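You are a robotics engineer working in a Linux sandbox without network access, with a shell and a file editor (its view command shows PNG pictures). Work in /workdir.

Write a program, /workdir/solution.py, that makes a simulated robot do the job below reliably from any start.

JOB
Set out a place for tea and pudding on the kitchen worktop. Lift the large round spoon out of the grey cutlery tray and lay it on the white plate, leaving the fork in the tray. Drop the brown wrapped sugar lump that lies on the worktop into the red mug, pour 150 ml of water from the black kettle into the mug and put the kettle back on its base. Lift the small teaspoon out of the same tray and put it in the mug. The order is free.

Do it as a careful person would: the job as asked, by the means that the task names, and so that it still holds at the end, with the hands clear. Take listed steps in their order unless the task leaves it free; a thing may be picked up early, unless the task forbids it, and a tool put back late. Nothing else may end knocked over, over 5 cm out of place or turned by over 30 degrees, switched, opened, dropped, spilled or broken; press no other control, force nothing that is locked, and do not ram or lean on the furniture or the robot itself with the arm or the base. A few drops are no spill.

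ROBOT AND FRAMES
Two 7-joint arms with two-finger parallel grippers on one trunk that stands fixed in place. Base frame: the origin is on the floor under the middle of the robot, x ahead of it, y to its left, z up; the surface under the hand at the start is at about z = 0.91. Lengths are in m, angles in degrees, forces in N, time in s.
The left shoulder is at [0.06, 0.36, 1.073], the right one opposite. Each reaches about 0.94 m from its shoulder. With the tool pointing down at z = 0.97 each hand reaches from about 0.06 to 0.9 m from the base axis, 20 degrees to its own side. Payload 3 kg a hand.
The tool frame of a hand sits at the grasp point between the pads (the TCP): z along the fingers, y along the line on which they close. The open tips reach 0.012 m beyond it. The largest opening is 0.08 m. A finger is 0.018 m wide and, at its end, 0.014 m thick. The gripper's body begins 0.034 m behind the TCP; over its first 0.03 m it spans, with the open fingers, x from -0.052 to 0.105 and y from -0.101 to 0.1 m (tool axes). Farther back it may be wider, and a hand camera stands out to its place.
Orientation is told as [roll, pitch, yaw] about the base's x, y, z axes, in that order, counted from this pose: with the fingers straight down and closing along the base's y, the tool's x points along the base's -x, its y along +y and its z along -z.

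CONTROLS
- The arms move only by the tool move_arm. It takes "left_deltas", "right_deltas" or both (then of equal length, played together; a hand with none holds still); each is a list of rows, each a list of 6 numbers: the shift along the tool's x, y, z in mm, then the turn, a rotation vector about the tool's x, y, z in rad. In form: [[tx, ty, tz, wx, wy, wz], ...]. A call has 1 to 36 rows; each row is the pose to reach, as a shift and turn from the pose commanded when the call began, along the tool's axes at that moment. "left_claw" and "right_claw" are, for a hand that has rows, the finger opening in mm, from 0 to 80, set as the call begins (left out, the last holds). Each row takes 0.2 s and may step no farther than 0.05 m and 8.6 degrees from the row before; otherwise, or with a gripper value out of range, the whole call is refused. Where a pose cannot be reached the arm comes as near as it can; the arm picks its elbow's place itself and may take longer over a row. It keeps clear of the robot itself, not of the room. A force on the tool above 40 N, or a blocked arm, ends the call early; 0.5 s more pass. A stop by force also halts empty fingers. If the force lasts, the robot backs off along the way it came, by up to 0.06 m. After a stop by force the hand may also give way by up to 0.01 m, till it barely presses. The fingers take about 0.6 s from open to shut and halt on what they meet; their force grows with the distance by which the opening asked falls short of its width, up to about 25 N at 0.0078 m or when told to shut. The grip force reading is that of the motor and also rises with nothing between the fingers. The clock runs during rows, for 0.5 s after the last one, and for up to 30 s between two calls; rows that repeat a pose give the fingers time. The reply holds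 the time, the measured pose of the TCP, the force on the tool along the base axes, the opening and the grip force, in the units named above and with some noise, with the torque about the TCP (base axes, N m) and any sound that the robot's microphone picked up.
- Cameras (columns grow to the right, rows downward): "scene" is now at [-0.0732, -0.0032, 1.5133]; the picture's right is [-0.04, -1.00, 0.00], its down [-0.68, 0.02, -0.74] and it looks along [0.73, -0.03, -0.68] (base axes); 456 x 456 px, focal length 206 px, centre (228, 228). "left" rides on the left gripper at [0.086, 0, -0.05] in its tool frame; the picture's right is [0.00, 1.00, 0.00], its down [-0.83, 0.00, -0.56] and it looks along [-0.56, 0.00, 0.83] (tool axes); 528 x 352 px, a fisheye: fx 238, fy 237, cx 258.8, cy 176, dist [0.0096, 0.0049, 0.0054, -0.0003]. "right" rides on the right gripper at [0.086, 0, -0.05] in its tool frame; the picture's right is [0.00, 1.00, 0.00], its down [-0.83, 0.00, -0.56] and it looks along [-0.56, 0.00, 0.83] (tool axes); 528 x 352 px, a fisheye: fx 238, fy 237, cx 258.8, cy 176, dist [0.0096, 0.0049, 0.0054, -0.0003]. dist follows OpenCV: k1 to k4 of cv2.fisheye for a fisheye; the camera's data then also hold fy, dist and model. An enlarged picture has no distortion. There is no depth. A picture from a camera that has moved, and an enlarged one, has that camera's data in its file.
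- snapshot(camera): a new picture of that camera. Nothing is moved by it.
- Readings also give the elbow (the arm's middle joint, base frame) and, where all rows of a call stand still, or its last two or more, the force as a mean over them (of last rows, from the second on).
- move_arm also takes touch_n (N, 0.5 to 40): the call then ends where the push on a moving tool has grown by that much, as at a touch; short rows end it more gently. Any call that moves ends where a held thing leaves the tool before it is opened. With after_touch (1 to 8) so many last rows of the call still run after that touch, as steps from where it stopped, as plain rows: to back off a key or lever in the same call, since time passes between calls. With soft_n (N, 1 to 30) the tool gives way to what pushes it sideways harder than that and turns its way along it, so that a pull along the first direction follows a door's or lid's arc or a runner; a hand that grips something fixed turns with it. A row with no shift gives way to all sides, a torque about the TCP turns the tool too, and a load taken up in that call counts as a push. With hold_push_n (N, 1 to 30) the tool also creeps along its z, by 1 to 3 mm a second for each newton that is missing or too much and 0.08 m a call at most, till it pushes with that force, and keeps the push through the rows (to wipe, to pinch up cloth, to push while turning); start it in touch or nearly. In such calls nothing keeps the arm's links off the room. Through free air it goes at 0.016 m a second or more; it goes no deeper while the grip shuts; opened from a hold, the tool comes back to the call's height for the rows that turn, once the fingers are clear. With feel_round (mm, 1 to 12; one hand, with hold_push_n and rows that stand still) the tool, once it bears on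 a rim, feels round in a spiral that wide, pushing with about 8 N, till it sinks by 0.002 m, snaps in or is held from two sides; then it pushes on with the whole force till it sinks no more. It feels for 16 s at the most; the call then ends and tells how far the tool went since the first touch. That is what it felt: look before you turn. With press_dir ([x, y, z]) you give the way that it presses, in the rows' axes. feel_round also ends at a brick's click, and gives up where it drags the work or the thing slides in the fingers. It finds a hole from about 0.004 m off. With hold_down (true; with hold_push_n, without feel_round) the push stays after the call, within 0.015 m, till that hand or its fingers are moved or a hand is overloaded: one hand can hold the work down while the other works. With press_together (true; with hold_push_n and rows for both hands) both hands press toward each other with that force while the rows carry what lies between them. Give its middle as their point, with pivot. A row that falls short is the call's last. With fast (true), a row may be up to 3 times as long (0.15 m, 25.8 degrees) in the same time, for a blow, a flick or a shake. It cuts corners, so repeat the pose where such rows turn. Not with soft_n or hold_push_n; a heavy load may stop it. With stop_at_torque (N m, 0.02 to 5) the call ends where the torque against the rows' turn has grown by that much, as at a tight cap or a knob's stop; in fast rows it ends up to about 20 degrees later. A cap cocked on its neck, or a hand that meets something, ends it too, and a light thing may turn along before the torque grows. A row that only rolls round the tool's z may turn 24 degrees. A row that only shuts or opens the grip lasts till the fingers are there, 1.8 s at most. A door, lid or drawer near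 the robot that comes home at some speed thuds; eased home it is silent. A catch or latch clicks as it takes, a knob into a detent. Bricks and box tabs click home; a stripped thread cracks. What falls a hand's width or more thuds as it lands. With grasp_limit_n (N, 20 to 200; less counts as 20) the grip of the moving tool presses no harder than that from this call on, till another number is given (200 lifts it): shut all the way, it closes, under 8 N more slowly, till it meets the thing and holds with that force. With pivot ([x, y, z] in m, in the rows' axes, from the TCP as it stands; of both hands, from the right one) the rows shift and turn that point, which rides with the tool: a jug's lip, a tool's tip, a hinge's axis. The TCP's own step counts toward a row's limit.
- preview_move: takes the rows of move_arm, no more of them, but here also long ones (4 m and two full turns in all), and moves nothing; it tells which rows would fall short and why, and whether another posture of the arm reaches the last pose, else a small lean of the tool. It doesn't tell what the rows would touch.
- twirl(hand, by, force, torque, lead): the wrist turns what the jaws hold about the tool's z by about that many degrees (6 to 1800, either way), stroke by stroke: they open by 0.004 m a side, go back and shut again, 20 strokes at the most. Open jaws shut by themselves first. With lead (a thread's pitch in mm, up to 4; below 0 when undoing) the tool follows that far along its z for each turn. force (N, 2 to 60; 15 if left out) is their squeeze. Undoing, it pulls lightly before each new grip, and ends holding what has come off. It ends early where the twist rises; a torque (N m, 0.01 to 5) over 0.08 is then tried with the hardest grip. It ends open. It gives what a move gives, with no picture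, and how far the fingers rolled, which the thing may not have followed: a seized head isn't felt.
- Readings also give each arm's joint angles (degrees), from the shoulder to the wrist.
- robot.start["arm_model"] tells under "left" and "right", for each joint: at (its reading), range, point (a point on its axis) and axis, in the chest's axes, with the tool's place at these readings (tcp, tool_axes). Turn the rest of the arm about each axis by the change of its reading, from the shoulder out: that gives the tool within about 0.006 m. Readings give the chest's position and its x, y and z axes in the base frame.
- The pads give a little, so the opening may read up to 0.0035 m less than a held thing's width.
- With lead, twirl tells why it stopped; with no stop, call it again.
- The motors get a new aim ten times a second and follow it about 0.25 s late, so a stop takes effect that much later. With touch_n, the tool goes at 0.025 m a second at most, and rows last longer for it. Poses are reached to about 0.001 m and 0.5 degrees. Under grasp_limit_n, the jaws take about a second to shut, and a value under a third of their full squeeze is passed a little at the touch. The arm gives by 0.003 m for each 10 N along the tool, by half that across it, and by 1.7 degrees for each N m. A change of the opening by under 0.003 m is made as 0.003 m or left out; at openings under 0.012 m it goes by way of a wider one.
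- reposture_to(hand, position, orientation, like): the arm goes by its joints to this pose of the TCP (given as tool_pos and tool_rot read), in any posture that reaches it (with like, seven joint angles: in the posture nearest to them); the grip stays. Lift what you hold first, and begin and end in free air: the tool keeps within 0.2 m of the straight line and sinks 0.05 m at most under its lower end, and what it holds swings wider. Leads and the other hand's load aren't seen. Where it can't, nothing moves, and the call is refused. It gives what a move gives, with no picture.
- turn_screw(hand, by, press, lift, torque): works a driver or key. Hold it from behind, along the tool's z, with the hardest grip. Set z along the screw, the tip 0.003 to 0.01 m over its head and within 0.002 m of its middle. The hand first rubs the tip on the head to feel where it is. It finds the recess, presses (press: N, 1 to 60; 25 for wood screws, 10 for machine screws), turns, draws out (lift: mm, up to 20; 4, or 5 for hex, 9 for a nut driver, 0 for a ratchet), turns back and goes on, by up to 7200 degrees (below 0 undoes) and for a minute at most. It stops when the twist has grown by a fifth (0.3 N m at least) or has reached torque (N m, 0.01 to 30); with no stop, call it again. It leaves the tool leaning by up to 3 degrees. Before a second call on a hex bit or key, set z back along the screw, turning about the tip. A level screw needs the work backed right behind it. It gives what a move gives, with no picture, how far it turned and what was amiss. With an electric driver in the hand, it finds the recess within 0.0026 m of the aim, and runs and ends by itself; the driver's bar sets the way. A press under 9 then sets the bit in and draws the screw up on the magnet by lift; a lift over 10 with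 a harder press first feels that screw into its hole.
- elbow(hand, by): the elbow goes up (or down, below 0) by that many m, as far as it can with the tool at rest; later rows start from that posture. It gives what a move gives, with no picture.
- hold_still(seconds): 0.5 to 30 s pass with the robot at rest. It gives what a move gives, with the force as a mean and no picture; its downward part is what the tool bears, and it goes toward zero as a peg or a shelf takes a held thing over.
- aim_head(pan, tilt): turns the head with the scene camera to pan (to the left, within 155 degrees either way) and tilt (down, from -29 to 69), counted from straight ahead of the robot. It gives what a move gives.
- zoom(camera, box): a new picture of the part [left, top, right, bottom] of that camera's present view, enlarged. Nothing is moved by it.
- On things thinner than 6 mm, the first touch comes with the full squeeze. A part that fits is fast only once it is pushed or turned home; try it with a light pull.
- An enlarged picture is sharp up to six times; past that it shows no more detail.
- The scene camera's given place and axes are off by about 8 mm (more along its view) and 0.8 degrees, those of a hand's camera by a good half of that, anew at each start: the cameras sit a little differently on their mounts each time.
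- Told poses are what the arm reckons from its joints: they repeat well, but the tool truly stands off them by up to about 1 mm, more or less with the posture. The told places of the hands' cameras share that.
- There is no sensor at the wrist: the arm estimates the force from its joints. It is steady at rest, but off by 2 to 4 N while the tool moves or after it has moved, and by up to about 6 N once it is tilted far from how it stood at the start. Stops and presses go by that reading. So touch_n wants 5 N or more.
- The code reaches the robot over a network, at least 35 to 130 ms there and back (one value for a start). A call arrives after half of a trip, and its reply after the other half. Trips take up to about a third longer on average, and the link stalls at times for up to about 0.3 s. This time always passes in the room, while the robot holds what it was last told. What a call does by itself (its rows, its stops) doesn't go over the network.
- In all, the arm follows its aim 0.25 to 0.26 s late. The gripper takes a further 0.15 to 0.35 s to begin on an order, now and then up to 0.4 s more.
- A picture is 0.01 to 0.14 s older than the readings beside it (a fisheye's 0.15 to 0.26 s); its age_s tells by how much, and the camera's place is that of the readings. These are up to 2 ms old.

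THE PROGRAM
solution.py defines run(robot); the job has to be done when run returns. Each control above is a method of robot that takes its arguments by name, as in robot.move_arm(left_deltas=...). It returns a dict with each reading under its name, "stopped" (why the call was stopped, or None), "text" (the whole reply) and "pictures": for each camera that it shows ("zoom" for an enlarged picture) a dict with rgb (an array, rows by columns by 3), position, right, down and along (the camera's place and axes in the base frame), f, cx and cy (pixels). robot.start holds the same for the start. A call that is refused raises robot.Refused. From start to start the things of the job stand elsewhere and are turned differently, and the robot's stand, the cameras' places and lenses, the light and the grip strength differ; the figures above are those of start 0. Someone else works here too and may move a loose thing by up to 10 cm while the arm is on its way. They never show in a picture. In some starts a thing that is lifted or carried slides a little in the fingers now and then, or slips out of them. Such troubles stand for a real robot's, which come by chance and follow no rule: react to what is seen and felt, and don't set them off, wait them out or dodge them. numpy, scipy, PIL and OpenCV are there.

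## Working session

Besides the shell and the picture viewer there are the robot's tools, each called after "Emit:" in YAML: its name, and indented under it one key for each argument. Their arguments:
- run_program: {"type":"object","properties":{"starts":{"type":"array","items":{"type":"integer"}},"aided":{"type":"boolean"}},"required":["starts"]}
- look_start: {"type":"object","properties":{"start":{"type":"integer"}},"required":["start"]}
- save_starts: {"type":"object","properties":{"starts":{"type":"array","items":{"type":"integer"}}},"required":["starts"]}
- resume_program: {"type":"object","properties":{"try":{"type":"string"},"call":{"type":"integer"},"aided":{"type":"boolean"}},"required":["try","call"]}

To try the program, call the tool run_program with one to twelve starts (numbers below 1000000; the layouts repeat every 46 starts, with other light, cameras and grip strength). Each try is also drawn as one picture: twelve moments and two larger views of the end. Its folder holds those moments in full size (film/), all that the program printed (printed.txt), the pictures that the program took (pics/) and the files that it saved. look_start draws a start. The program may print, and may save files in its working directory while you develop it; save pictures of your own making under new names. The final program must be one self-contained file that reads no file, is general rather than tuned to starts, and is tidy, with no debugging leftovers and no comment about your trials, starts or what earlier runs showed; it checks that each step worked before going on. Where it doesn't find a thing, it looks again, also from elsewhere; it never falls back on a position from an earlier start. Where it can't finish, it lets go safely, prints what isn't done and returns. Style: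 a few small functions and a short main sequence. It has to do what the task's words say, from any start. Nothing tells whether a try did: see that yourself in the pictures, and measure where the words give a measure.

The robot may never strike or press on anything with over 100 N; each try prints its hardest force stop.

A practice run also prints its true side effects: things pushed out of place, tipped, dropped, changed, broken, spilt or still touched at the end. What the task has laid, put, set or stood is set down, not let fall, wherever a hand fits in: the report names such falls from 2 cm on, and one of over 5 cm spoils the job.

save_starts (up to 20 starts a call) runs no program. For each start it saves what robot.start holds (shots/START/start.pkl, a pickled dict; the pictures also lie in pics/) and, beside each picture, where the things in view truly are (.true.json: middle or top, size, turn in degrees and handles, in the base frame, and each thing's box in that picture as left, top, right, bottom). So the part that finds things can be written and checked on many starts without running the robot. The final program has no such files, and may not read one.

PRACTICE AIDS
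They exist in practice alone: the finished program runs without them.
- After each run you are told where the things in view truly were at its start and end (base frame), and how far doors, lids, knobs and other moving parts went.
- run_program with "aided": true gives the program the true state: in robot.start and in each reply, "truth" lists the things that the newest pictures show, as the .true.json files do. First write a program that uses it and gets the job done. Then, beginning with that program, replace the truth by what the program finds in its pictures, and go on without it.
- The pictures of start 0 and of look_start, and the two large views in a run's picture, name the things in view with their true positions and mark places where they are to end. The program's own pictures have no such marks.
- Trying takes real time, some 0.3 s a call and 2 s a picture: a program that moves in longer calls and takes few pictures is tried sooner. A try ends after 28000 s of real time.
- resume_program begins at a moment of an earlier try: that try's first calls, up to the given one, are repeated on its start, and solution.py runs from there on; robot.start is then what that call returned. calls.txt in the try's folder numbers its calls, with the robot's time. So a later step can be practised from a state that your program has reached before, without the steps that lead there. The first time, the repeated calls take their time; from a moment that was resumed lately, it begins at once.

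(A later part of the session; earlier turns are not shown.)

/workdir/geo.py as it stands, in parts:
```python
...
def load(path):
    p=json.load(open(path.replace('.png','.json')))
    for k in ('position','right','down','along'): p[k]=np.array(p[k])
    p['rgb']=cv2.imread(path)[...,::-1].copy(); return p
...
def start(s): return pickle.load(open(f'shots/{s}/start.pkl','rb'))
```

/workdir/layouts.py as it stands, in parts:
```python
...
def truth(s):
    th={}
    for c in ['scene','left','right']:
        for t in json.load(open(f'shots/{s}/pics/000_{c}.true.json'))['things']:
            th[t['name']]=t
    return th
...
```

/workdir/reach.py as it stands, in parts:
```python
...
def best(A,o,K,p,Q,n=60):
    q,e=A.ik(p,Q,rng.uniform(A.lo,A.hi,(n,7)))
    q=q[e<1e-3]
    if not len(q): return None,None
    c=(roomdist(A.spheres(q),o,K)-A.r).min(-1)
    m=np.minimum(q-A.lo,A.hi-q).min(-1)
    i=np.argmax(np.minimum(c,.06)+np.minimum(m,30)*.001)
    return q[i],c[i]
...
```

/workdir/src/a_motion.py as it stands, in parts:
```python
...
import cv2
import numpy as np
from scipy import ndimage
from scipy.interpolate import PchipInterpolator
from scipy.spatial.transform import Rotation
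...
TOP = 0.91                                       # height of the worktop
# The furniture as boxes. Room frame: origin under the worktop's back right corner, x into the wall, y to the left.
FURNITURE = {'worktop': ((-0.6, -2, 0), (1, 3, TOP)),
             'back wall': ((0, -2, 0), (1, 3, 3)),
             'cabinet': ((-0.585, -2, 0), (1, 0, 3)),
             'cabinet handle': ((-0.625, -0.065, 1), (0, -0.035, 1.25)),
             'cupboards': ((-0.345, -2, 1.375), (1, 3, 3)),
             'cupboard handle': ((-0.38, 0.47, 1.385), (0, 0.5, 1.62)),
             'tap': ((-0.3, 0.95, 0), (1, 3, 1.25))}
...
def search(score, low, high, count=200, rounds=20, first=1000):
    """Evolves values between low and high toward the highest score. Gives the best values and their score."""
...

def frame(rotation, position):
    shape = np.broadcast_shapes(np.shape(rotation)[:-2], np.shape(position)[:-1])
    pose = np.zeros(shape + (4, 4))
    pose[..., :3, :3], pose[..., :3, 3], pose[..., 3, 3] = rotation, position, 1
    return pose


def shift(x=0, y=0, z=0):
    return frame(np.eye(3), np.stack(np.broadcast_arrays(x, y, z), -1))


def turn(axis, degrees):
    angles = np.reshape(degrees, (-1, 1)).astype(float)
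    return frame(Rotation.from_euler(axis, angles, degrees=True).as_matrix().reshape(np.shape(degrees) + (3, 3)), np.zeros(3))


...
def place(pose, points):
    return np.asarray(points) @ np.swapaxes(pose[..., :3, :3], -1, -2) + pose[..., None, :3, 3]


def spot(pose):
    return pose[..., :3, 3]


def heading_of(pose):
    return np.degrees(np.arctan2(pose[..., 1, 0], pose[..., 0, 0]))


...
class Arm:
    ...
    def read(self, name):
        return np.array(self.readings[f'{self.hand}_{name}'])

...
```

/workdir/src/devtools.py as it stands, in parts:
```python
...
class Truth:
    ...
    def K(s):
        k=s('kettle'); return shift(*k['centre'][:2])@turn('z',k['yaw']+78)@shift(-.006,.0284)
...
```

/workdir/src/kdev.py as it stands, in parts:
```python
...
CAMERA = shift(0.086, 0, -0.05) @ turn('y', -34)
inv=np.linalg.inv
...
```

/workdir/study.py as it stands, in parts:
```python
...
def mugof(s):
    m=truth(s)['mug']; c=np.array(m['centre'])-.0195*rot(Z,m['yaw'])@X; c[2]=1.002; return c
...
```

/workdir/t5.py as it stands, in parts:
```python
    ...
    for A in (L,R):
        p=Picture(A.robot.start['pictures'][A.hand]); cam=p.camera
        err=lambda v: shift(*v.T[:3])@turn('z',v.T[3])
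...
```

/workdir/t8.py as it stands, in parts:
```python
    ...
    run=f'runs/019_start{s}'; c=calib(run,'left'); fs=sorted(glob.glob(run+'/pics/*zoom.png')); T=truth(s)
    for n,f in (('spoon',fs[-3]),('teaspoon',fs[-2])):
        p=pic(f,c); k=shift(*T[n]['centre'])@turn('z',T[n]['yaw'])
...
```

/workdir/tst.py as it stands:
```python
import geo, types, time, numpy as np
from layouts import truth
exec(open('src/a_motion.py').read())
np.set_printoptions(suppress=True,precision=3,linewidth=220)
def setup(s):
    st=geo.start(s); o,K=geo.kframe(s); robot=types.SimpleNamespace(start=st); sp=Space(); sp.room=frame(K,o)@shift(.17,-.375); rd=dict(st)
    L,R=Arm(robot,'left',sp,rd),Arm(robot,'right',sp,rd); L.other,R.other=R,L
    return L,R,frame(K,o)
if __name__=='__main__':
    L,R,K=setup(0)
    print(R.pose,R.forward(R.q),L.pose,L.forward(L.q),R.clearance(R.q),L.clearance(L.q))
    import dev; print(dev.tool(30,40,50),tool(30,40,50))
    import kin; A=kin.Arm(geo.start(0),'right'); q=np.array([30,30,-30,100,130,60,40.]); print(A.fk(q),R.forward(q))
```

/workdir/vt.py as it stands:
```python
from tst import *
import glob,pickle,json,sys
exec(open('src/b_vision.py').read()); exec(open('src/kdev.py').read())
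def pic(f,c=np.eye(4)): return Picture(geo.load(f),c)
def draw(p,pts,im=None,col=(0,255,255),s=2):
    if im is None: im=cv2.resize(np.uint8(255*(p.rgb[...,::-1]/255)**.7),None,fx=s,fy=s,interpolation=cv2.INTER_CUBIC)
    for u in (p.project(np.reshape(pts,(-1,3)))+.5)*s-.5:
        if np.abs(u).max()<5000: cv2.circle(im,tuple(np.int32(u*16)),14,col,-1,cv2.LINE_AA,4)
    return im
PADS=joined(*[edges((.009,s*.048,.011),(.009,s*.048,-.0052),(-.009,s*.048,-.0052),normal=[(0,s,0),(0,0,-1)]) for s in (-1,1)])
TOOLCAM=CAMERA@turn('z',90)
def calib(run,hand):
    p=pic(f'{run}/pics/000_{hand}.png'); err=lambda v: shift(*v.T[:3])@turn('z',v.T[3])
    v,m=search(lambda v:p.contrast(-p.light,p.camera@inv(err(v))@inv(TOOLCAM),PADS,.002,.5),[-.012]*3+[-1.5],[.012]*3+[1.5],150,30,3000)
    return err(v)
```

View /workdir/mine/m.png

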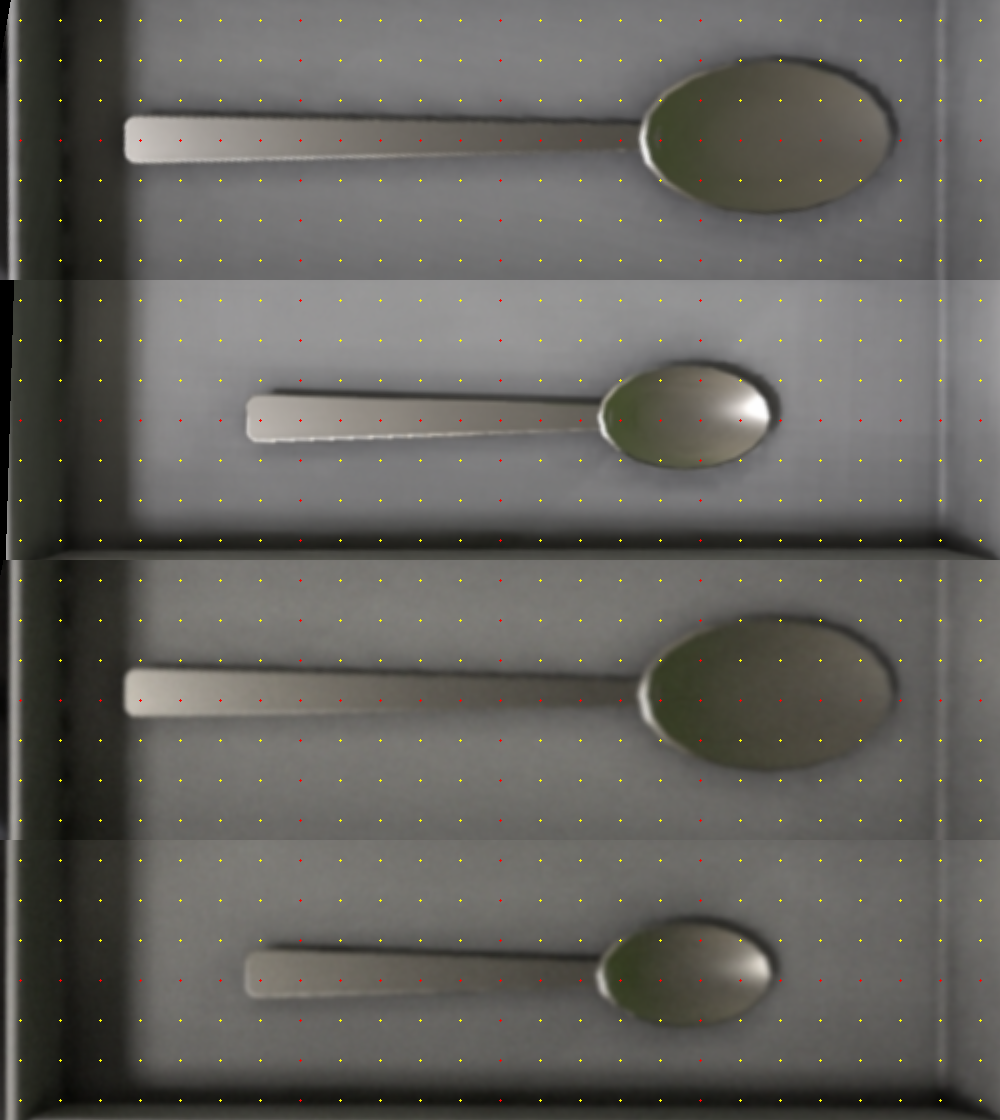

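```bash
cd /workdir && cat > src/b_vision.py <<'EOF'


# ---------------------------------------------------------------- shapes: points with outward normals

def joined(*shapes):
    return tuple(np.concatenate(parts) for parts in zip(*shapes))


def moved(pose, shape):
    return place(pose, shape[0]), shape[1] @ pose[:3, :3].T


def edge(a, b, normal, count=8):
    share = (np.arange(count)[:, None] + 0.5) / count
    return np.array(a) + np.subtract(b, a) * share, np.tile(np.array(normal, float), (count, 1))


def ring(radius, z, side=1):
    normals = turn('z', np.arange(0, 360, 8))[:, :3, 0]
    return normals * radius + (0, 0, z), normals * side


def oblong(x, y, z):
    sides = joined(edge((x, -y, z), (x, y, z), (1, 0, 0)), edge((-x, y, z), (x, y, z), (0, 1, 0)))
    return joined(sides, moved(turn('z', 180), sides))


def curve(knots, spacing=2.5):
    """A smooth line through (x, z) knots given in mm, with its outside on the right."""
    way = np.cumsum(np.linalg.norm(np.diff(knots, axis=0, prepend=knots[:1]), axis=1))
    line, steps = PchipInterpolator(way, knots), np.arange(0, way[-1], spacing)
    (x, z), (dx, dz) = line(steps).T / 1000, line(steps, 1).T
    return np.stack([x, 0 * x, z], -1), np.stack([dz, 0 * x, -dx], -1) / np.hypot(dx, dz)[:, None]


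def lathe(x, profile):
    outline = curve(profile)
    return joined(*[moved(shift(x / 1000) @ pose, outline) for pose in turn('z', np.arange(0, 360, 4))])


def tube(radius, knots):
    line, across = curve(knots)
    normals = [np.cos(angle) * across + (0, np.sin(angle), 0) for angle in np.radians(np.arange(0, 360, 4))]
    return joined(*[(line + radius / 1000 * normal, normal) for normal in normals])


def spoon_outline(end, neck, tip, width):
    """A spoon that lies along x, from the places (m) of its handle's end, its neck and its tip and its bowl's half width."""
    around = turn('z', np.arange(-150, 151, 12))[:, :3, 0]
    radii = np.array([(tip - neck) / 2, width, 1])
    normals = around / radii
    bowl = around * radii + ((tip + neck) / 2, 0, 0), normals / np.linalg.norm(normals, axis=1)[:, None]
    sides = [edge((end, side * 0.0056, 0), (neck, side * 0.0037, 0), (0, side, 0), 10) for side in (-1, 1)]
    return moved(shift(z=0.004), joined(bowl, *sides, edge((end, -0.004, 0), (end, 0.004, 0), (-1, 0, 0), 6)))


# How a thing looks: the feature that is higher inside its outline than outside, the shape, whether that is a
# solid's surface or a fixed outline, how far (m) to both sides it is read, and the least score that counts as seen.
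Model = namedtuple('Model', 'feature shape solid depth least')
MODELS = {
    'pads': Model('dark', joined(*[edge((0.009, side * 0.048, -0.0052), end, normal) for side in (-1, 1) for end, normal in (
        ((0.009, side * 0.048, 0.011), (0, side, 0)), ((-0.009, side * 0.048, -0.0052), (0, 0, -1)))]), False, 0.002, 0.6),
    'room': Model('dark', joined(edge((0, 0.02, TOP), (0, 0.9, TOP), (1, 0, 0), 30),
                                 edge((-0.58, 0, TOP), (-0.02, 0, TOP), (0, -1, 0), 30)), False, 0.015, 0.4),
    'tray': Model('light', oblong(0.115, 0.1075, 0.03), False, 0.008, 0.3),
    'plate': Model('light', ring(0.094, 0.021), False, 0.006, 0.45),
    'mug body': Model('red', lathe(0, [(30, 0), (39, 4), (39, 50), (39, 90)]), True, 0.012, 0.3),
    'mug': Model('red', joined(ring(0.0355, 0.09, -1), ring(0.039, 0.09), *[
        edge((0.047, side * 0.006, 0.07), (0.075, side * 0.006, 0.06), (0, side, 0)) for side in (-1, 1)]), False, 0.003, 0.3),
    'sugar': Model('brown', oblong(0.017, 0.011, 0.009), False, 0.005, 0.3),
    'spoon': Model('colour', spoon_outline(-0.094, 0.035, 0.096, 0.0185), False, 0.003, 0.4),
    'teaspoon': Model('colour', spoon_outline(-0.0635, 0.025, 0.067, 0.0125), False, 0.003, 0.4),
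    'kettle': Model('dark', joined(
        lathe(0, [(74, 20), (71.7, 75), (67, 136), (58, 166), (51, 189), (40.5, 206), (33, 213), (17.5, 216.5), (0, 218)]),
        lathe(-10.5, [(5.2, 218), (5, 224), (10.8, 227), (12, 231.5), (8, 236.2), (0, 236.6)]),
        lathe(-41.5, [(22, 150), (22.3, 186), (10.5, 204)]),
        tube(10.6, [(52, 193), (80, 193.5), (98.3, 187), (109, 173), (111.7, 156), (116.7, 90), (114.3, 66.5), (102, 52), (80, 40.5)])),
        True, 0.003, 0.3),
}


# ---------------------------------------------------------------- pictures

class Picture:
    """A picture with its camera, and the colour features that tell the things apart."""

    def __init__(self, data, correction=np.eye(4)):
        axes = Rotation.from_matrix(np.transpose([data['right'], data['down'], data['along']])).as_matrix()
        self.camera = frame(axes, data['position']) @ correction
        self.focus, self.centre = np.array([data['f'], data.get('fy', data['f'])]), np.array([data['cx'], data['cy']])
        self.dist = data['dist'] if data.get('model') == 'fisheye' else None
        self.rgb = cv2.GaussianBlur(np.float32(data['rgb']), (0, 0), 0.7)
        r, g, b = np.moveaxis(self.rgb + 12, -1, 0)
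        brown = np.minimum.reduce([r - 1.2 * b, 2 * (r - 1.1 * g), 2 * (g - 0.5 * r)])
        self.features = {'light': 2 * np.log(g), 'dark': -3 * np.log(g),
                         'red': np.clip(6 * (r - 1.4 * g) / r, 0, 2), 'brown': np.clip(10 * brown / r, 0, 2),
                         'colour': np.stack([3 * np.log(g), 12 * np.log(r / b), 12 * np.log(g / b)], -1)}

    def project(self, points):
        local = (points - spot(self.camera)) @ self.camera[:3, :3]
        aside = np.linalg.norm(local[..., :2], axis=-1, keepdims=True) + 1e-9
        angle = np.arctan2(aside, local[..., 2:])
        radius = np.tan(np.minimum(angle, 1.5)) if self.dist is None else angle * np.polyval([*self.dist[::-1], 1], angle ** 2)
        return self.centre + self.focus * local[..., :2] / aside * radius

    def sample(self, image, points):
        """The image's values at a table of points of the room; NaN out of view."""
        return cv2.remap(image, np.float32(self.project(points)), None, cv2.INTER_LINEAR, borderValue=(np.nan,) * 4)

    def outline(self, model, pose):
        """A model's outline; for a solid, the points at which the camera's rays graze it."""
        points, normals = model.shape
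        if not model.solid:
            return points, normals
        rays = points - spot(inv(pose) @ self.camera)
        grazing = np.flatnonzero(np.abs((rays * normals).sum(1)) < 0.03 * np.linalg.norm(rays, axis=1))
        grazing = grazing[::len(grazing) // 200 + 1]
        return points[grazing], normals[grazing]

    def contrast(self, feature, outline, poses, depth):
        """For each pose and each point of an outline, how clearly (up to 1) the feature drops across it."""
        points, normals = outline
        offsets = np.array([1, 0.4, 0.15])[:, None, None] * depth * normals
        inner, outer = (self.sample(self.features[feature], place(poses, (points + side * offsets).reshape(-1, 3))) for side in (-1, 1))
        step = inner - outer if inner.ndim == 2 else np.linalg.norm(inner - outer, axis=-1)
        return np.nan_to_num(np.tanh(step)).reshape(len(poses), 3, -1).mean(1)


def varied(values):
    """Poses from rows of a shift along x, y, z (m) and turns about z, y, x (degrees)."""
    return frame(Rotation.from_euler('ZYX', values[:, 3:], degrees=True).as_matrix(), values[:, :3])


def fit(pictures, name, pose, reach, about=np.eye(4), first=1500):
    """The pose within reach (as for varied, about a point of the model) at which a model matches best, and its score."""
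    model, reach = MODELS[name], np.pad(np.array(reach, float), (0, 6 - len(reach)))
    coarse = max(model.depth, reach[:3].max() / 12) if name in ('room', 'kettle', 'plate') else model.depth
    for depth, span, count in ((coarse, reach, first), (model.depth, np.minimum(reach, [2 * coarse] * 3 + [5] * 3), 300)):
        outlines = [picture.outline(model, pose) for picture in pictures]

        def score(values):
            poses = pose @ about @ varied(values) @ inv(about)
            return np.mean([picture.contrast(model.feature, outline, poses, depth).mean(1)
                            for picture, outline in zip(pictures, outlines)], 0)

        values, merit = search(score, -span, span, 150, 18, count)
        pose = pose @ about @ varied(values[None])[0] @ inv(about)
    return pose, merit
EOF
python3 - <<'EOF'
s=open('src/a_motion.py').read()
s=s.replace('import numpy as np\n','import numpy as np\nfrom numpy.linalg import inv\n',1)
open('src/a_motion.py','w').write(s)
s=open('vt.py').read()
a=s.index('PADS=')
s=s[:a]+'''TOOLCAM=CAMERA@turn('z',90)
def calibp(data):
    p=Picture(data); pose,m=fit([p],'pads',p.camera@inv(TOOLCAM),(.012,.012,.014,1.5),about=TOOLCAM,first=4000)
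    return inv(TOOLCAM)@inv(pose)@p.camera,m
def calib(run,hand): return calibp(geo.load(f'{run}/pics/000_{hand}.png'))[0]
def err(a,b): d=inv(b)@a; return np.array([*spot(d)[:2]*1000,heading_of(d)])
'''
open('vt.py','w').write(s)
EOF
cat > t9.py <<'EOF'
from vt import *
import study
np.set_printoptions(precision=0,linewidth=250)
for s in map(int,sys.argv[1:]):
    t=time.time(); L,R,K=setup(s); T=truth(s); D=L.robot.start['pictures']; room=K@shift(.17,-.375)
    C={h:calibp(D[h]) for h in ('left','right')}; H=[Picture(D[h],C[h][0]) for h in C]; S=Picture(D['scene'])
    out=f"{s:2d} {C['left'][1]:.2f} {C['right'][1]:.2f}"
    r,m=fit([S],'room',shift(1,0),(.4,.8,0,70),first=20000); out+=f' room {err(r,room)} {m:.2f}'
    r,m=fit(H,'room',r,(.05,.05,0,3)); out+=f' {err(r,room)} {m:.2f}'
    mid=r@shift(-.3,.45,TOP); tp=lambda n:shift(*T[n]['centre'])@turn('z',heading_of(room))
    p,m=fit([S],'plate',mid,(.25,.4),first=4000); out+=f" plate {err(p,tp('side plate'))[:2]} {m:.2f}"
    p,m=fit([S],'mug body',mid,(.28,.43),first=4000); out+=f" mug {err(p,shift(*study.mugof(s))@turn('z',heading_of(room)))[:2]} {m:.2f}"
    p,m=fit([S],'tray',mid,(.2,.4,0,30),first=15000); out+=f" tray {err(p,tp('spoon tray'))} {m:.2f}"
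    k=K@shift(z=.926)@turn('z',-78)
    p,m=fit([S],'kettle',r@shift(-.25,.45,.926)@turn('z',-78),(.45,.45),first=2000); out+=f" kettle {err(p,k)[:2]} {m:.2f}"
    print(out.replace('.  ',' ').replace('. ',' ').replace('.]',']').replace('  ',' '),round(time.time()-t),flush=True)
EOF
export OMP_NUM_THREADS=1; (python3 t9.py $(seq 0 22) > mine/s7a.txt 2>&1 & python3 t9.py $(seq 23 45) > mine/s7b.txt 2>&1; wait); cat mine/s7a.txt mine/s7b.txt
```

```text
 0 0.92 0.92 room [40 -6 -0] 0.73 [10 1 0] 0.66 plate [10 2] 0.48 mug [-16 7] 0.62 tray [-17 -4 0] 0.40 kettle [11 41] 0.42 4
 1 0.90 0.92 room [17 11 0] 0.79 [14 5 0] 0.75 plate [-1 8] 0.71 mug [-20 16] 0.81 tray [-20 6 1] 0.49 kettle [-9 8] 0.36 4
 2 0.90 0.89 room [-7 27 1] 0.74 [10 11 0] 0.70 plate [-13 14] 0.77 mug [-25 27] 0.79 tray [-19 8 1] 0.61 kettle [-24 -8] 0.35 4
 3 0.92 0.90 room [34 8 1] 0.65 [13 2 0] 0.60 plate [8 5] 0.69 mug [-0 9] 0.74 tray [-19 -2 2] 0.41 kettle [-3 22] 0.44 4
 4 0.90 0.93 room [47 7 0] 0.74 [ 8 1 -0] 0.75 plate [ 5 12] 0.47 mug [-5 15] 0.74 tray [25 26 -1] 0.39 kettle [-1 50] 0.35 4
 5 0.92 0.90 room [-7 12 0] 0.69 [13 2 0] 0.62 plate [-13 7] 0.72 mug [-35 35] 0.77 tray [-35 4 0] 0.59 kettle [-17 -19] 0.34 4
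 6 0.87 0.87 room [23 18 0] 0.69 [18 0 0] 0.49 plate [ 5 13] 0.75 mug [-10 27] 0.65 tray [-22 13 1] 0.60 kettle [-10 13] 0.42 4
 7 0.92 0.92 room [-1 24 0] 0.72 [11 1 -0] 0.58 plate [-6 11] 0.66 mug [-39 17] 0.72 tray [-28 4 2] 0.39 kettle [-14 -6] 0.36 4
 8 0.89 0.91 room [ 43 -20 -1] 0.59 [13 1 0] 0.64 plate [12 -4] 0.50 mug [-11 -4] 0.51 tray [ -5 -10 -0] 0.36 kettle [22 42] 0.33 4
 9 0.90 0.95 room [27 28 1] 0.78 [11 5 0] 0.69 plate [ 2 18] 0.69 mug [-11 31] 0.88 tray [-18 19 1] 0.58 kettle [-16 16] 0.37 4
Traceback (most recent call last):
  File "/workdir/t9.py", line 13, in <module>
    p,m=fit([S],'tray',mid,(.2,.4,0,30),first=15000); out+=f" tray {err(p,tp('spoon tray'))} {m:.2f}"
                                                                          ~~^^^^^^^^^^^^^^
  File "/workdir/t9.py", line 10, in <lambda>
    mid=r@shift(-.3,.45,TOP); tp=lambda n:shift(*T[n]['centre'])@turn('z',heading_of(room))
                                                 ~^^^
KeyError: 'spoon tray'
23 0.91 0.93 room [ 35 -13 -0] 0.58 [-4 -7 -1] 0.66 plate [ 7 -2] 0.57 mug [-18 1] 0.67 tray [-21 -7 1] 0.42 kettle [11 38] 0.36 4
24 0.94 0.90 room [15 24 -0] 0.78 [4 3 0] 0.75 plate [-2 15] 0.71 mug [-18 19] 0.68 tray [-25 12 1] 0.49 kettle [-17 8] 0.40 4
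25 0.93 0.90 room [ 1 -7 -1] 0.65 [ 9 -1 -0] 0.61 plate [ 2 -8] 0.74 mug [-29 7] 0.76 tray [-17 -12 -0] 0.45 kettle [ 9 -4] 0.44 4
26 0.93 0.91 room [-6 25 1] 0.80 [ 9 0 -0] 0.77 plate [-22 13] 0.81 mug [-44 17] 0.61 tray [-46 10 2] 0.52 kettle [-20 -10] 0.49 4
27 0.91 0.90 room [ 40 -22 -1] 0.78 [13 -1 0] 0.74 plate [ 23 -13] 0.74 mug [ 0 -7] 0.75 tray [ 5 -16 -0] 0.57 kettle [22 30] 0.41 4
28 0.92 0.90 room [ 50 -13 -0] 0.79 [ 1 -6 -1] 0.69 plate [10 -4] 0.53 mug [-9 -5] 0.55 tray [33 11 -0] 0.41 kettle [17 46] 0.42 4
29 0.85 0.89 room [30 -1 -1] 0.74 [13 1 0] 0.71 plate [11 2] 0.60 mug [-15 10] 0.77 tray [-9 0 -0] 0.42 kettle [10 27] 0.40 4
30 0.92 0.94 room [41 14 -0] 0.67 [15 -4 -0] 0.66 plate [19 10] 0.66 mug [-5 24] 0.84 tray [34 12 0] 0.38 kettle [-5 33] 0.40 4
31 0.91 0.91 room [7 5 1] 0.74 [ 5 4 -0] 0.69 plate [-8 3] 0.69 mug [-15 19] 0.78 tray [-28 3 1] 0.61 kettle [-3 5] 0.36 4
32 0.92 0.90 room [ 2 -8 1] 0.78 [17 3 0] 0.74 plate [-12 -10] 0.82 mug [-32 2] 0.49 tray [-19 -16 1] 0.66 kettle [ 6 -9] 0.49 4
33 0.90 0.91 room [13 0 0] 0.77 [2 2 0] 0.65 plate [-4 -2] 0.69 mug [-28 6] 0.70 tray [-28 -6 0] 0.49 kettle [3 7] 0.40 3
34 0.92 0.90 room [ 43 -10 -1] 0.74 [4 5 0] 0.70 plate [ 3 -1] 0.49 mug [-18 1] 0.53 tray [32 14 0] 0.36 kettle [12 43] 0.38 3
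35 0.93 0.90 room [36 -7 -1] 0.61 [-7 5 0] 0.61 plate [10 -1] 0.57 mug [-4 3] 0.61 tray [-13 -5 -0] 0.40 kettle [10 30] 0.41 4
36 0.90 0.91 room [-9 23 -0] 0.64 [18 -2 -0] 0.56 plate [-10 6] 0.84 mug [-27 29] 0.54 tray [-10 -4 -0] 0.64 kettle [-19 -31] 0.34 4
37 0.92 0.91 room [ 30 -31 -1] 0.76 [12 4 0] 0.66 plate [ 4 -15] 0.50 mug [-34 -16] 0.60 tray [-18 -16 -0] 0.39 kettle [29 36] 0.38 3
38 0.92 0.89 room [43 -0 0] 0.78 [ 8 -1 -0] 0.75 plate [18 2] 0.63 mug [-2 8] 0.75 tray [-6 2 1] 0.47 kettle [ 8 36] 0.43 4
39 0.92 0.92 room [-41 -5 -1] 0.77 [ 9 -1 -1] 0.68 plate [-29 -9] 0.74 mug [-65 -4] 0.62 tray [-46 -18 -1] 0.51 kettle [ 4 -41] 0.35 4
40 0.90 0.92 room [-3 6 -1] 0.77 [10 5 0] 0.78 plate [-8 8] 0.70 mug [-32 14] 0.81 tray [-21 11 -1] 0.42 kettle [-6 -4] 0.39 4
41 0.91 0.90 room [-8 -5 -1] 0.77 [3 1 0] 0.73 plate [-7 -6] 0.78 mug [-32 -2] 0.76 tray [-3 -9 -1] 0.51 kettle [ 7 -16] 0.44 4
42 0.92 0.89 room [-14 24 -1] 0.77 [12 -5 0] 0.60 plate [-6 12] 0.84 mug [-25 35] 0.52 tray [-2 5 -0] 0.66 kettle [-20 -22] 0.36 4
Traceback (most recent call last):
  File "/workdir/t9.py", line 13, in <module>
    p,m=fit([S],'tray',mid,(.2,.4,0,30),first=15000); out+=f" tray {err(p,tp('spoon tray'))} {m:.2f}"
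                                                                          ~~^^^^^^^^^^^^^^
  File "/workdir/t9.py", line 10, in <lambda>
    mid=r@shift(-.3,.45,TOP); tp=lambda n:shift(*T[n]['centre'])@turn('z',heading_of(room))
                                                 ~^^^
KeyError: 'spoon tray'
```

```bash
cd /workdir && sed -i 's|return np.nan_to_num(np.tanh(step)).reshape|return np.nan_to_num(step / (0.7 + np.abs(step))).reshape|' src/b_vision.py && cat > t10.py <<'EOF'
from vt import *
np.set_printoptions(precision=1,linewidth=250)
MODELS['room']=MODELS['room']._replace(depth=.005)
for s,hand in ((24,'right'),(12,'right'),(6,'left')):
    run=f'runs/019_start{s}'; c=calib(run,hand); L,R,K=setup(s); room=K@shift(.17,-.375); k=K@shift(z=.926)@turn('z',-78)
    P=[pic(f,c) for f in sorted(glob.glob(run+f'/pics/*{hand}.png'))[1:9]]
    for ps in (P[4:5],P[5:6],P[7:8],P[4:8]):
        r,m=fit(ps,'room',room,(.03,.03,0,2)); print(err(r,room),round(m,2),end=' ')
    Z=[pic(f,c) for f in sorted(glob.glob(run+f'/pics/*zoom.png'))[5:9]]; print()
    for ps in (Z[3:],[Z[0],Z[2]],[Z[1],Z[3]],Z,P[7:8],[P[4],P[6]],P[4:8]):
        r,m=fit(ps,'kettle',k@shift(.01,.01)@turn('z',5),(.04,.04,0,15)); print(err(r,k),round(m,2),end=' ')
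    print()
    T=truth(s); import study
    if s!=6:
        fs=sorted(glob.glob(run+'/pics/*zoom.png'))
        p=pic(fs[9],c); g=shift(*study.mugof(s)[:2],TOP)@turn('z',T['mug']['yaw']); r,m=fit([p],'mug',g@shift(.03,.02),(.12,.12,0,180),first=20000); print('mug',err(r,g),m)
        p=pic(fs[10],c); g=shift(*T['wrapped sugar lump']['centre'][:2],TOP)@turn('z',T['wrapped sugar lump']['yaw']); r,m=fit([p],'sugar',g@shift(.03,.02),(.12,.12,0,90),first=5000); print('sugar',err(r,g),m)
    if s!=12:
        c=calib(run,'left')
        for f in sorted(glob.glob(run+'/pics/*zoom.png'))[-3:]+sorted(glob.glob(run+'/pics/*left.png'))[-3:]:
            p=pic(f,c)
            for n in ('spoon','teaspoon'):
                t=time.time(); g=shift(*T[n]['centre'][:2],.914)@turn('z',T[n]['yaw']); r,m=fit([p],n,shift(*T['spoon tray']['centre'][:2],.914),(.11,.11,0,180),first=20000); print(n,err(r,g),round(m,2),round(time.time()-t,1),end=' ')
            print()
EOF
python3 t10.py
```

```text
[14.7  3.6  0.7] 0.11 [6.7 2.7 0.2] 0.3 [11.8 11.2  0.2] 0.2 [12.2  3.9  0.4] 0.18 
[-0.8  2.2 -2. ] 0.45 [-1.3 -0.5  0.1] 0.41 [-1.5  2.  -2.1] 0.43 [-1.  -0.2 -0.5] 0.41 [-0.9  4.  -2.5] 0.44 [-1.   0.7  0.3] 0.36 [-0.6  2.  -1.1] 0.37 
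mug [-0.062  2.541 -0.746] 0.423635870218277
sugar [1.292 2.521 1.244] 0.7276897430419922
spoon [  38.086  -54.129 -178.656] 0.5 1.0 teaspoon [  68.209 -143.444 -179.395] 0.54 0.9 
spoon [ 37.904  63.081 175.159] 0.5 0.9 teaspoon [ -26.464  -89.153 -178.846] 0.57 0.8 
spoon [-2.091 -0.475  0.163] 0.7 0.8 teaspoon [ -72.831 -145.835    1.365] 0.52 1.0 
spoon [-111.797   34.279   85.952] 0.48 0.8 teaspoon [  69.271 -143.704  179.99 ] 0.51 1.0 
spoon [-0.281  0.13   0.438] 0.6 0.8 teaspoon [ -26.929  -89.471 -179.461] 0.52 0.9 
spoon [-1.63   0.315  0.073] 0.62 0.8 teaspoon [-2.476  0.402  0.406] 0.61 0.9 
[24.963 10.944  1.891] 0.21 [9.552 6.657 1.261] 0.27 [13.658 -0.843  0.667] 0.37 [12.478  0.986  0.783] 0.2 
[ 0.431  2.295 -2.647] 0.44 [-1.759  1.152 -0.226] 0.42 [-1.352  4.869 -4.779] 0.41 [-1.193  3.241 -3.51 ] 0.4 [ 0.179  3.335 -2.601] 0.42 [-1.989  2.417 -0.461] 0.37 [-0.726  3.641 -2.719] 0.34 
mug [0.881 1.276 0.544] 0.35471105575561523
sugar [2.006 1.08  1.008] 0.7117838859558105
[26.122  9.408  0.905] 0.28 [ 3.653  1.976 -0.732] 0.3 [11.448  3.541 -0.028] 0.21 [10.725  2.348 -0.185] 0.21 
[ 1.526 -5.592  3.065] 0.4 [-0.695  0.173  0.258] 0.39 [ 1.447 -4.962  2.976] 0.41 [-0.326  0.465 -0.353] 0.4 [ 0.032 -8.321  3.968] 0.28 [-0.083  1.361 -0.033] 0.38 [ 0.047  1.512 -0.708] 0.36 
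spoon [  41.843  -58.653 -169.129] 0.52 1.2 teaspoon [ -56.186 -139.01   175.74 ] 0.54 0.9 
spoon [-0.396  1.905 -0.175] 0.65 0.9 teaspoon [-0.065  1.379 -0.106] 0.65 0.9 
spoon [-2.687 -0.074 -0.271] 0.68 1.0 teaspoon [  51.943 -139.827 -173.82 ] 0.51 1.0 
spoon [-113.86    36.191  -82.691] 0.51 1.0 teaspoon [0.343 1.568 0.289] 0.54 0.9 
spoon [-2.057  2.157  0.495] 0.55 0.8 teaspoon [-57.66  -29.086 177.98 ] 0.53 1.1 
spoon [-1.994  0.576  0.021] 0.55 0.8 teaspoon [-2.147  0.415  0.282] 0.54 0.9 
```

```bash
cd /workdir && python3 - <<'EOF'
s=open('src/b_vision.py').read()
a=s.index('def fit(')
s=s[:a]+'''def fit(pictures, name, pose, reach, about=np.eye(4), depth=None, first=600):
    """The pose within reach (as for varied, about a point of the model) at which a model matches best, and its score."""
    model, reach = MODELS[name], np.pad(np.array(reach, float), (0, 6 - len(reach)))
    outlines = [picture.outline(model, pose) for picture in pictures]

    def score(values):
        poses = pose @ about @ varied(values) @ inv(about)
        return np.mean([picture.contrast(model.feature, outline, poses, depth or model.depth)
                        for picture, outline in zip(pictures, outlines)], 0)

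    values, merit = search(score, -reach, reach, 150, 22, first)
    return pose @ about @ varied(values[None])[0] @ inv(about), merit


def scan(picture, name, pose, reach, turns, step):
    """Tries a flat outline at every step within reach (x, y) of a pose and at every one of the turns, on a view from
    above. Gives the pose whose outline runs best along the picture's edges, and a score that is 1 at best."""
    model = MODELS[name]
    points, normals = model.shape
    margin = int(np.linalg.norm(points[:, :2], axis=1).max() / step) + 2
    nx, ny = (int(side / step) for side in reach)
    x, y = np.mgrid[-nx - margin:nx + margin + 1, -ny - margin:ny + margin + 1] * step
    plan = picture.sample(picture.features[model.feature], place(pose, np.stack([x, y, 0 * x + np.median(points[:, 2])], -1)))
    slope = sum(unit * ndimage.gaussian_filter(np.atleast_3d(plan), (1, 1, 0), order) for unit, order in ((1, (1, 0, 0)), (1j, (0, 1, 0))))
    power = plan.ndim - 1                        # the slopes of a colour are squared, since their sign tells nothing
    field = np.nan_to_num((-slope) ** power).sum(-1)
    field = np.complex64(field / (np.abs(field) + 0.1 ** power))
    found = []
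    for angle in turns:
        spots, across = moved(turn('z', angle), model.shape)
        cells, weights = np.int32(np.round(spots[:, :2] / step)) + margin, np.complex64((across @ (1, -1j, 0)) ** power)
        scores = sum(field[i:i + 2 * nx + 1, j:j + 2 * ny + 1] * weight for (i, j), weight in zip(cells, weights)).real / len(cells)
        i, j = np.unravel_index(scores.argmax(), scores.shape)
        found.append((scores[i, j], (i - nx) * step, (j - ny) * step, angle))
    merit, x, y, angle = max(found)
    return pose @ shift(x, y) @ turn('z', angle), merit
'''
s=s.replace("return np.nan_to_num(step / (0.7 + np.abs(step))).reshape(len(poses), 3, -1).mean(1)","return np.nan_to_num(step / (0.7 + np.abs(step))).mean(1)").replace("For each pose and each point of an outline, how","For each pose of an outline, how")
open('src/b_vision.py','w').write(s)
s=open('src/a_motion.py').read()
s=s.replace("((-0.6, -2, 0)","((-0.61, -2, 0)").replace("(-0.585, -2, 0)","(-0.595, -2, 0)").replace("(-0.625, -0.065, 1)","(-0.635, -0.065, 1)").replace("(-0.345, -2, 1.375)","(-0.355, -2, 1.375)").replace("(-0.38, 0.47","(-0.39, 0.47")
open('src/a_motion.py','w').write(s)
EOF
sed -i 's/shift(.17,-.375)/shift(.18,-.374)/' tst.py t9.py t10.py src/exp2.py
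cat > t10.py <<'EOF'
from vt import *
import study
np.set_printoptions(precision=1,linewidth=250)
for s,hand in ((24,'right'),(12,'right'),(6,'left')):
    run=f'runs/019_start{s}'; c=calib(run,hand); L,R,K=setup(s); room=K@shift(.18,-.374); T=truth(s)
    fs=sorted(glob.glob(run+'/pics/*zoom.png'))
    G={'mug':shift(*study.mugof(s)[:2],TOP)@turn('z',T['mug']['yaw']),'sugar':shift(*T['wrapped sugar lump']['centre'][:2],TOP)@turn('z',T['wrapped sugar lump']['yaw']),'plate':shift(*T['side plate']['centre'][:2],TOP),'tray':shift(*T['spoon tray']['centre'][:2],TOP)@turn('z',heading_of(room))}
    def go(tag,p,n,at,reach,turns,step,g):
        t=time.time(); r,m=scan(p,n,at,reach,turns,step); print(tag,n,err(r,g),round(float(m),2),round(time.time()-t,1),end=' ')
    S=pic(fs[0]); S0=pic(sorted(glob.glob(run+'/pics/*scene.png'))[1]); mid=room@shift(-.3,.45,TOP)
    go('S',S0,'room',shift(1,0),(.4,.8),range(-60,61),.01,room)
    go('',S,'mug',mid,(.3,.45),range(0,360,20),.002,G['mug']); go('',S,'sugar',mid,(.3,.45),range(0,180,15),.003,G['sugar']); go('',S,'plate',mid,(.3,.45),[0],.004,G['plate']); go('',S0,'tray',mid,(.2,.4),range(-30,31,3),.005,G['tray']); print()
    if s!=6:
        go('',pic(fs[9],c),'mug',G['mug']@shift(.03,.02),(.12,.12),range(0,360,8),.0015,G['mug']); go('',pic(fs[10],c),'sugar',G['sugar']@shift(.03,.02),(.12,.12),range(0,180,8),.002,G['sugar']); print()
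    if s!=12:
        c=calib(run,'left')
        for f in fs[-3:]+sorted(glob.glob(run+'/pics/*left.png'))[-3:]:
            p=pic(f,c)
            for n in ('spoon','teaspoon'):
                g=shift(*T[n]['centre'][:2],.914)@turn('z',T[n]['yaw']); go('',p,n,shift(*T['spoon tray']['centre'][:2],.914)@turn('z',1),(.13,.13),range(0,360,2),.0015,g)
            print()
EOF
python3 t10.py
```

```text
S room [ 0. 19.  0.] 0.83 0.1  mug [  3.3  13.4 165. ] 0.23 0.2  sugar [-73.9 302.   48. ] 0.56 0.0  plate [ 0. 13.  0.] 0.92 0.0  tray [-5. 11.  0.] 0.67 0.0 
 mug [-1.5  2.   0. ] 0.62 0.1  sugar [  2.   2. 176.] 0.81 0.0 
 spoon [-0.6  1.   1. ] 0.96 0.3  teaspoon [-0.6  1.   1. ] 0.96 0.2 
 spoon [-0.6  1.   1. ] 0.79 0.3  teaspoon [-0.6  1.   1. ] 0.96 0.3 
 spoon [-2.  -0.5  1. ] 0.94 0.2  teaspoon [-3.6 -0.6  1. ] 0.96 0.2 
 spoon [-0.5 -0.5  1. ] 0.95 0.2  teaspoon [-2.1  1.   1. ] 0.94 0.2 
 spoon [-0.5 -0.5  1. ] 0.77 0.2  teaspoon [-0.6 -0.5  1. ] 0.94 0.2 
 spoon [-2.  -0.5 -1. ] 0.92 0.2  teaspoon [-3.6  0.9  1. ] 0.94 0.2 
S room [-30.  19.   0.] 0.85 0.1  mug [-8.3 19.7  8. ] 0.2 0.2  sugar [12.8 12.4  6. ] 0.77 0.0  plate [-11.   6.   0.] 0.93 0.0  tray [-15.   1.   0.] 0.83 0.0 
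 mug [-0.  2.  0.] 0.57 0.1  sugar [2. 0. 0.] 0.83 0.0 
S room [-637.9   21.1  -91. ] 0.77 0.1  mug [14.9 -5.3 16. ] 0.2 0.2  sugar [ 170.   156.4 -111. ] 0.69 0.0  plate [-6.1 11.  45. ] 0.93 0.0  tray [-0.1 11.3 -0. ] 0.72 0.0 
 spoon [ 0.9  2.1 -0. ] 0.96 0.2  teaspoon [ 0.4  1.8 -0. ] 0.94 0.2 
 spoon [ 0.9  2.1 -0. ] 0.8 0.2  teaspoon [ 0.4  1.8 -0. ] 0.93 0.2 
 spoon [-3.3 -0.1 -0. ] 0.96 0.2  teaspoon [-3.8 -0.4 -0. ] 0.95 0.2 
 spoon [-0.1  1.1 -0. ] 0.93 0.2  teaspoon [ 0.4  1.8 -0. ] 0.87 0.2 
 spoon [  1.6 143.2   2. ] 0.75 0.2  teaspoon [-0.6  0.7 -0. ] 0.86 0.2 
 spoon [-2.2  1.  -0. ] 0.92 0.2  teaspoon [-2.8  0.7 -0. ] 0.91 0.2 
```

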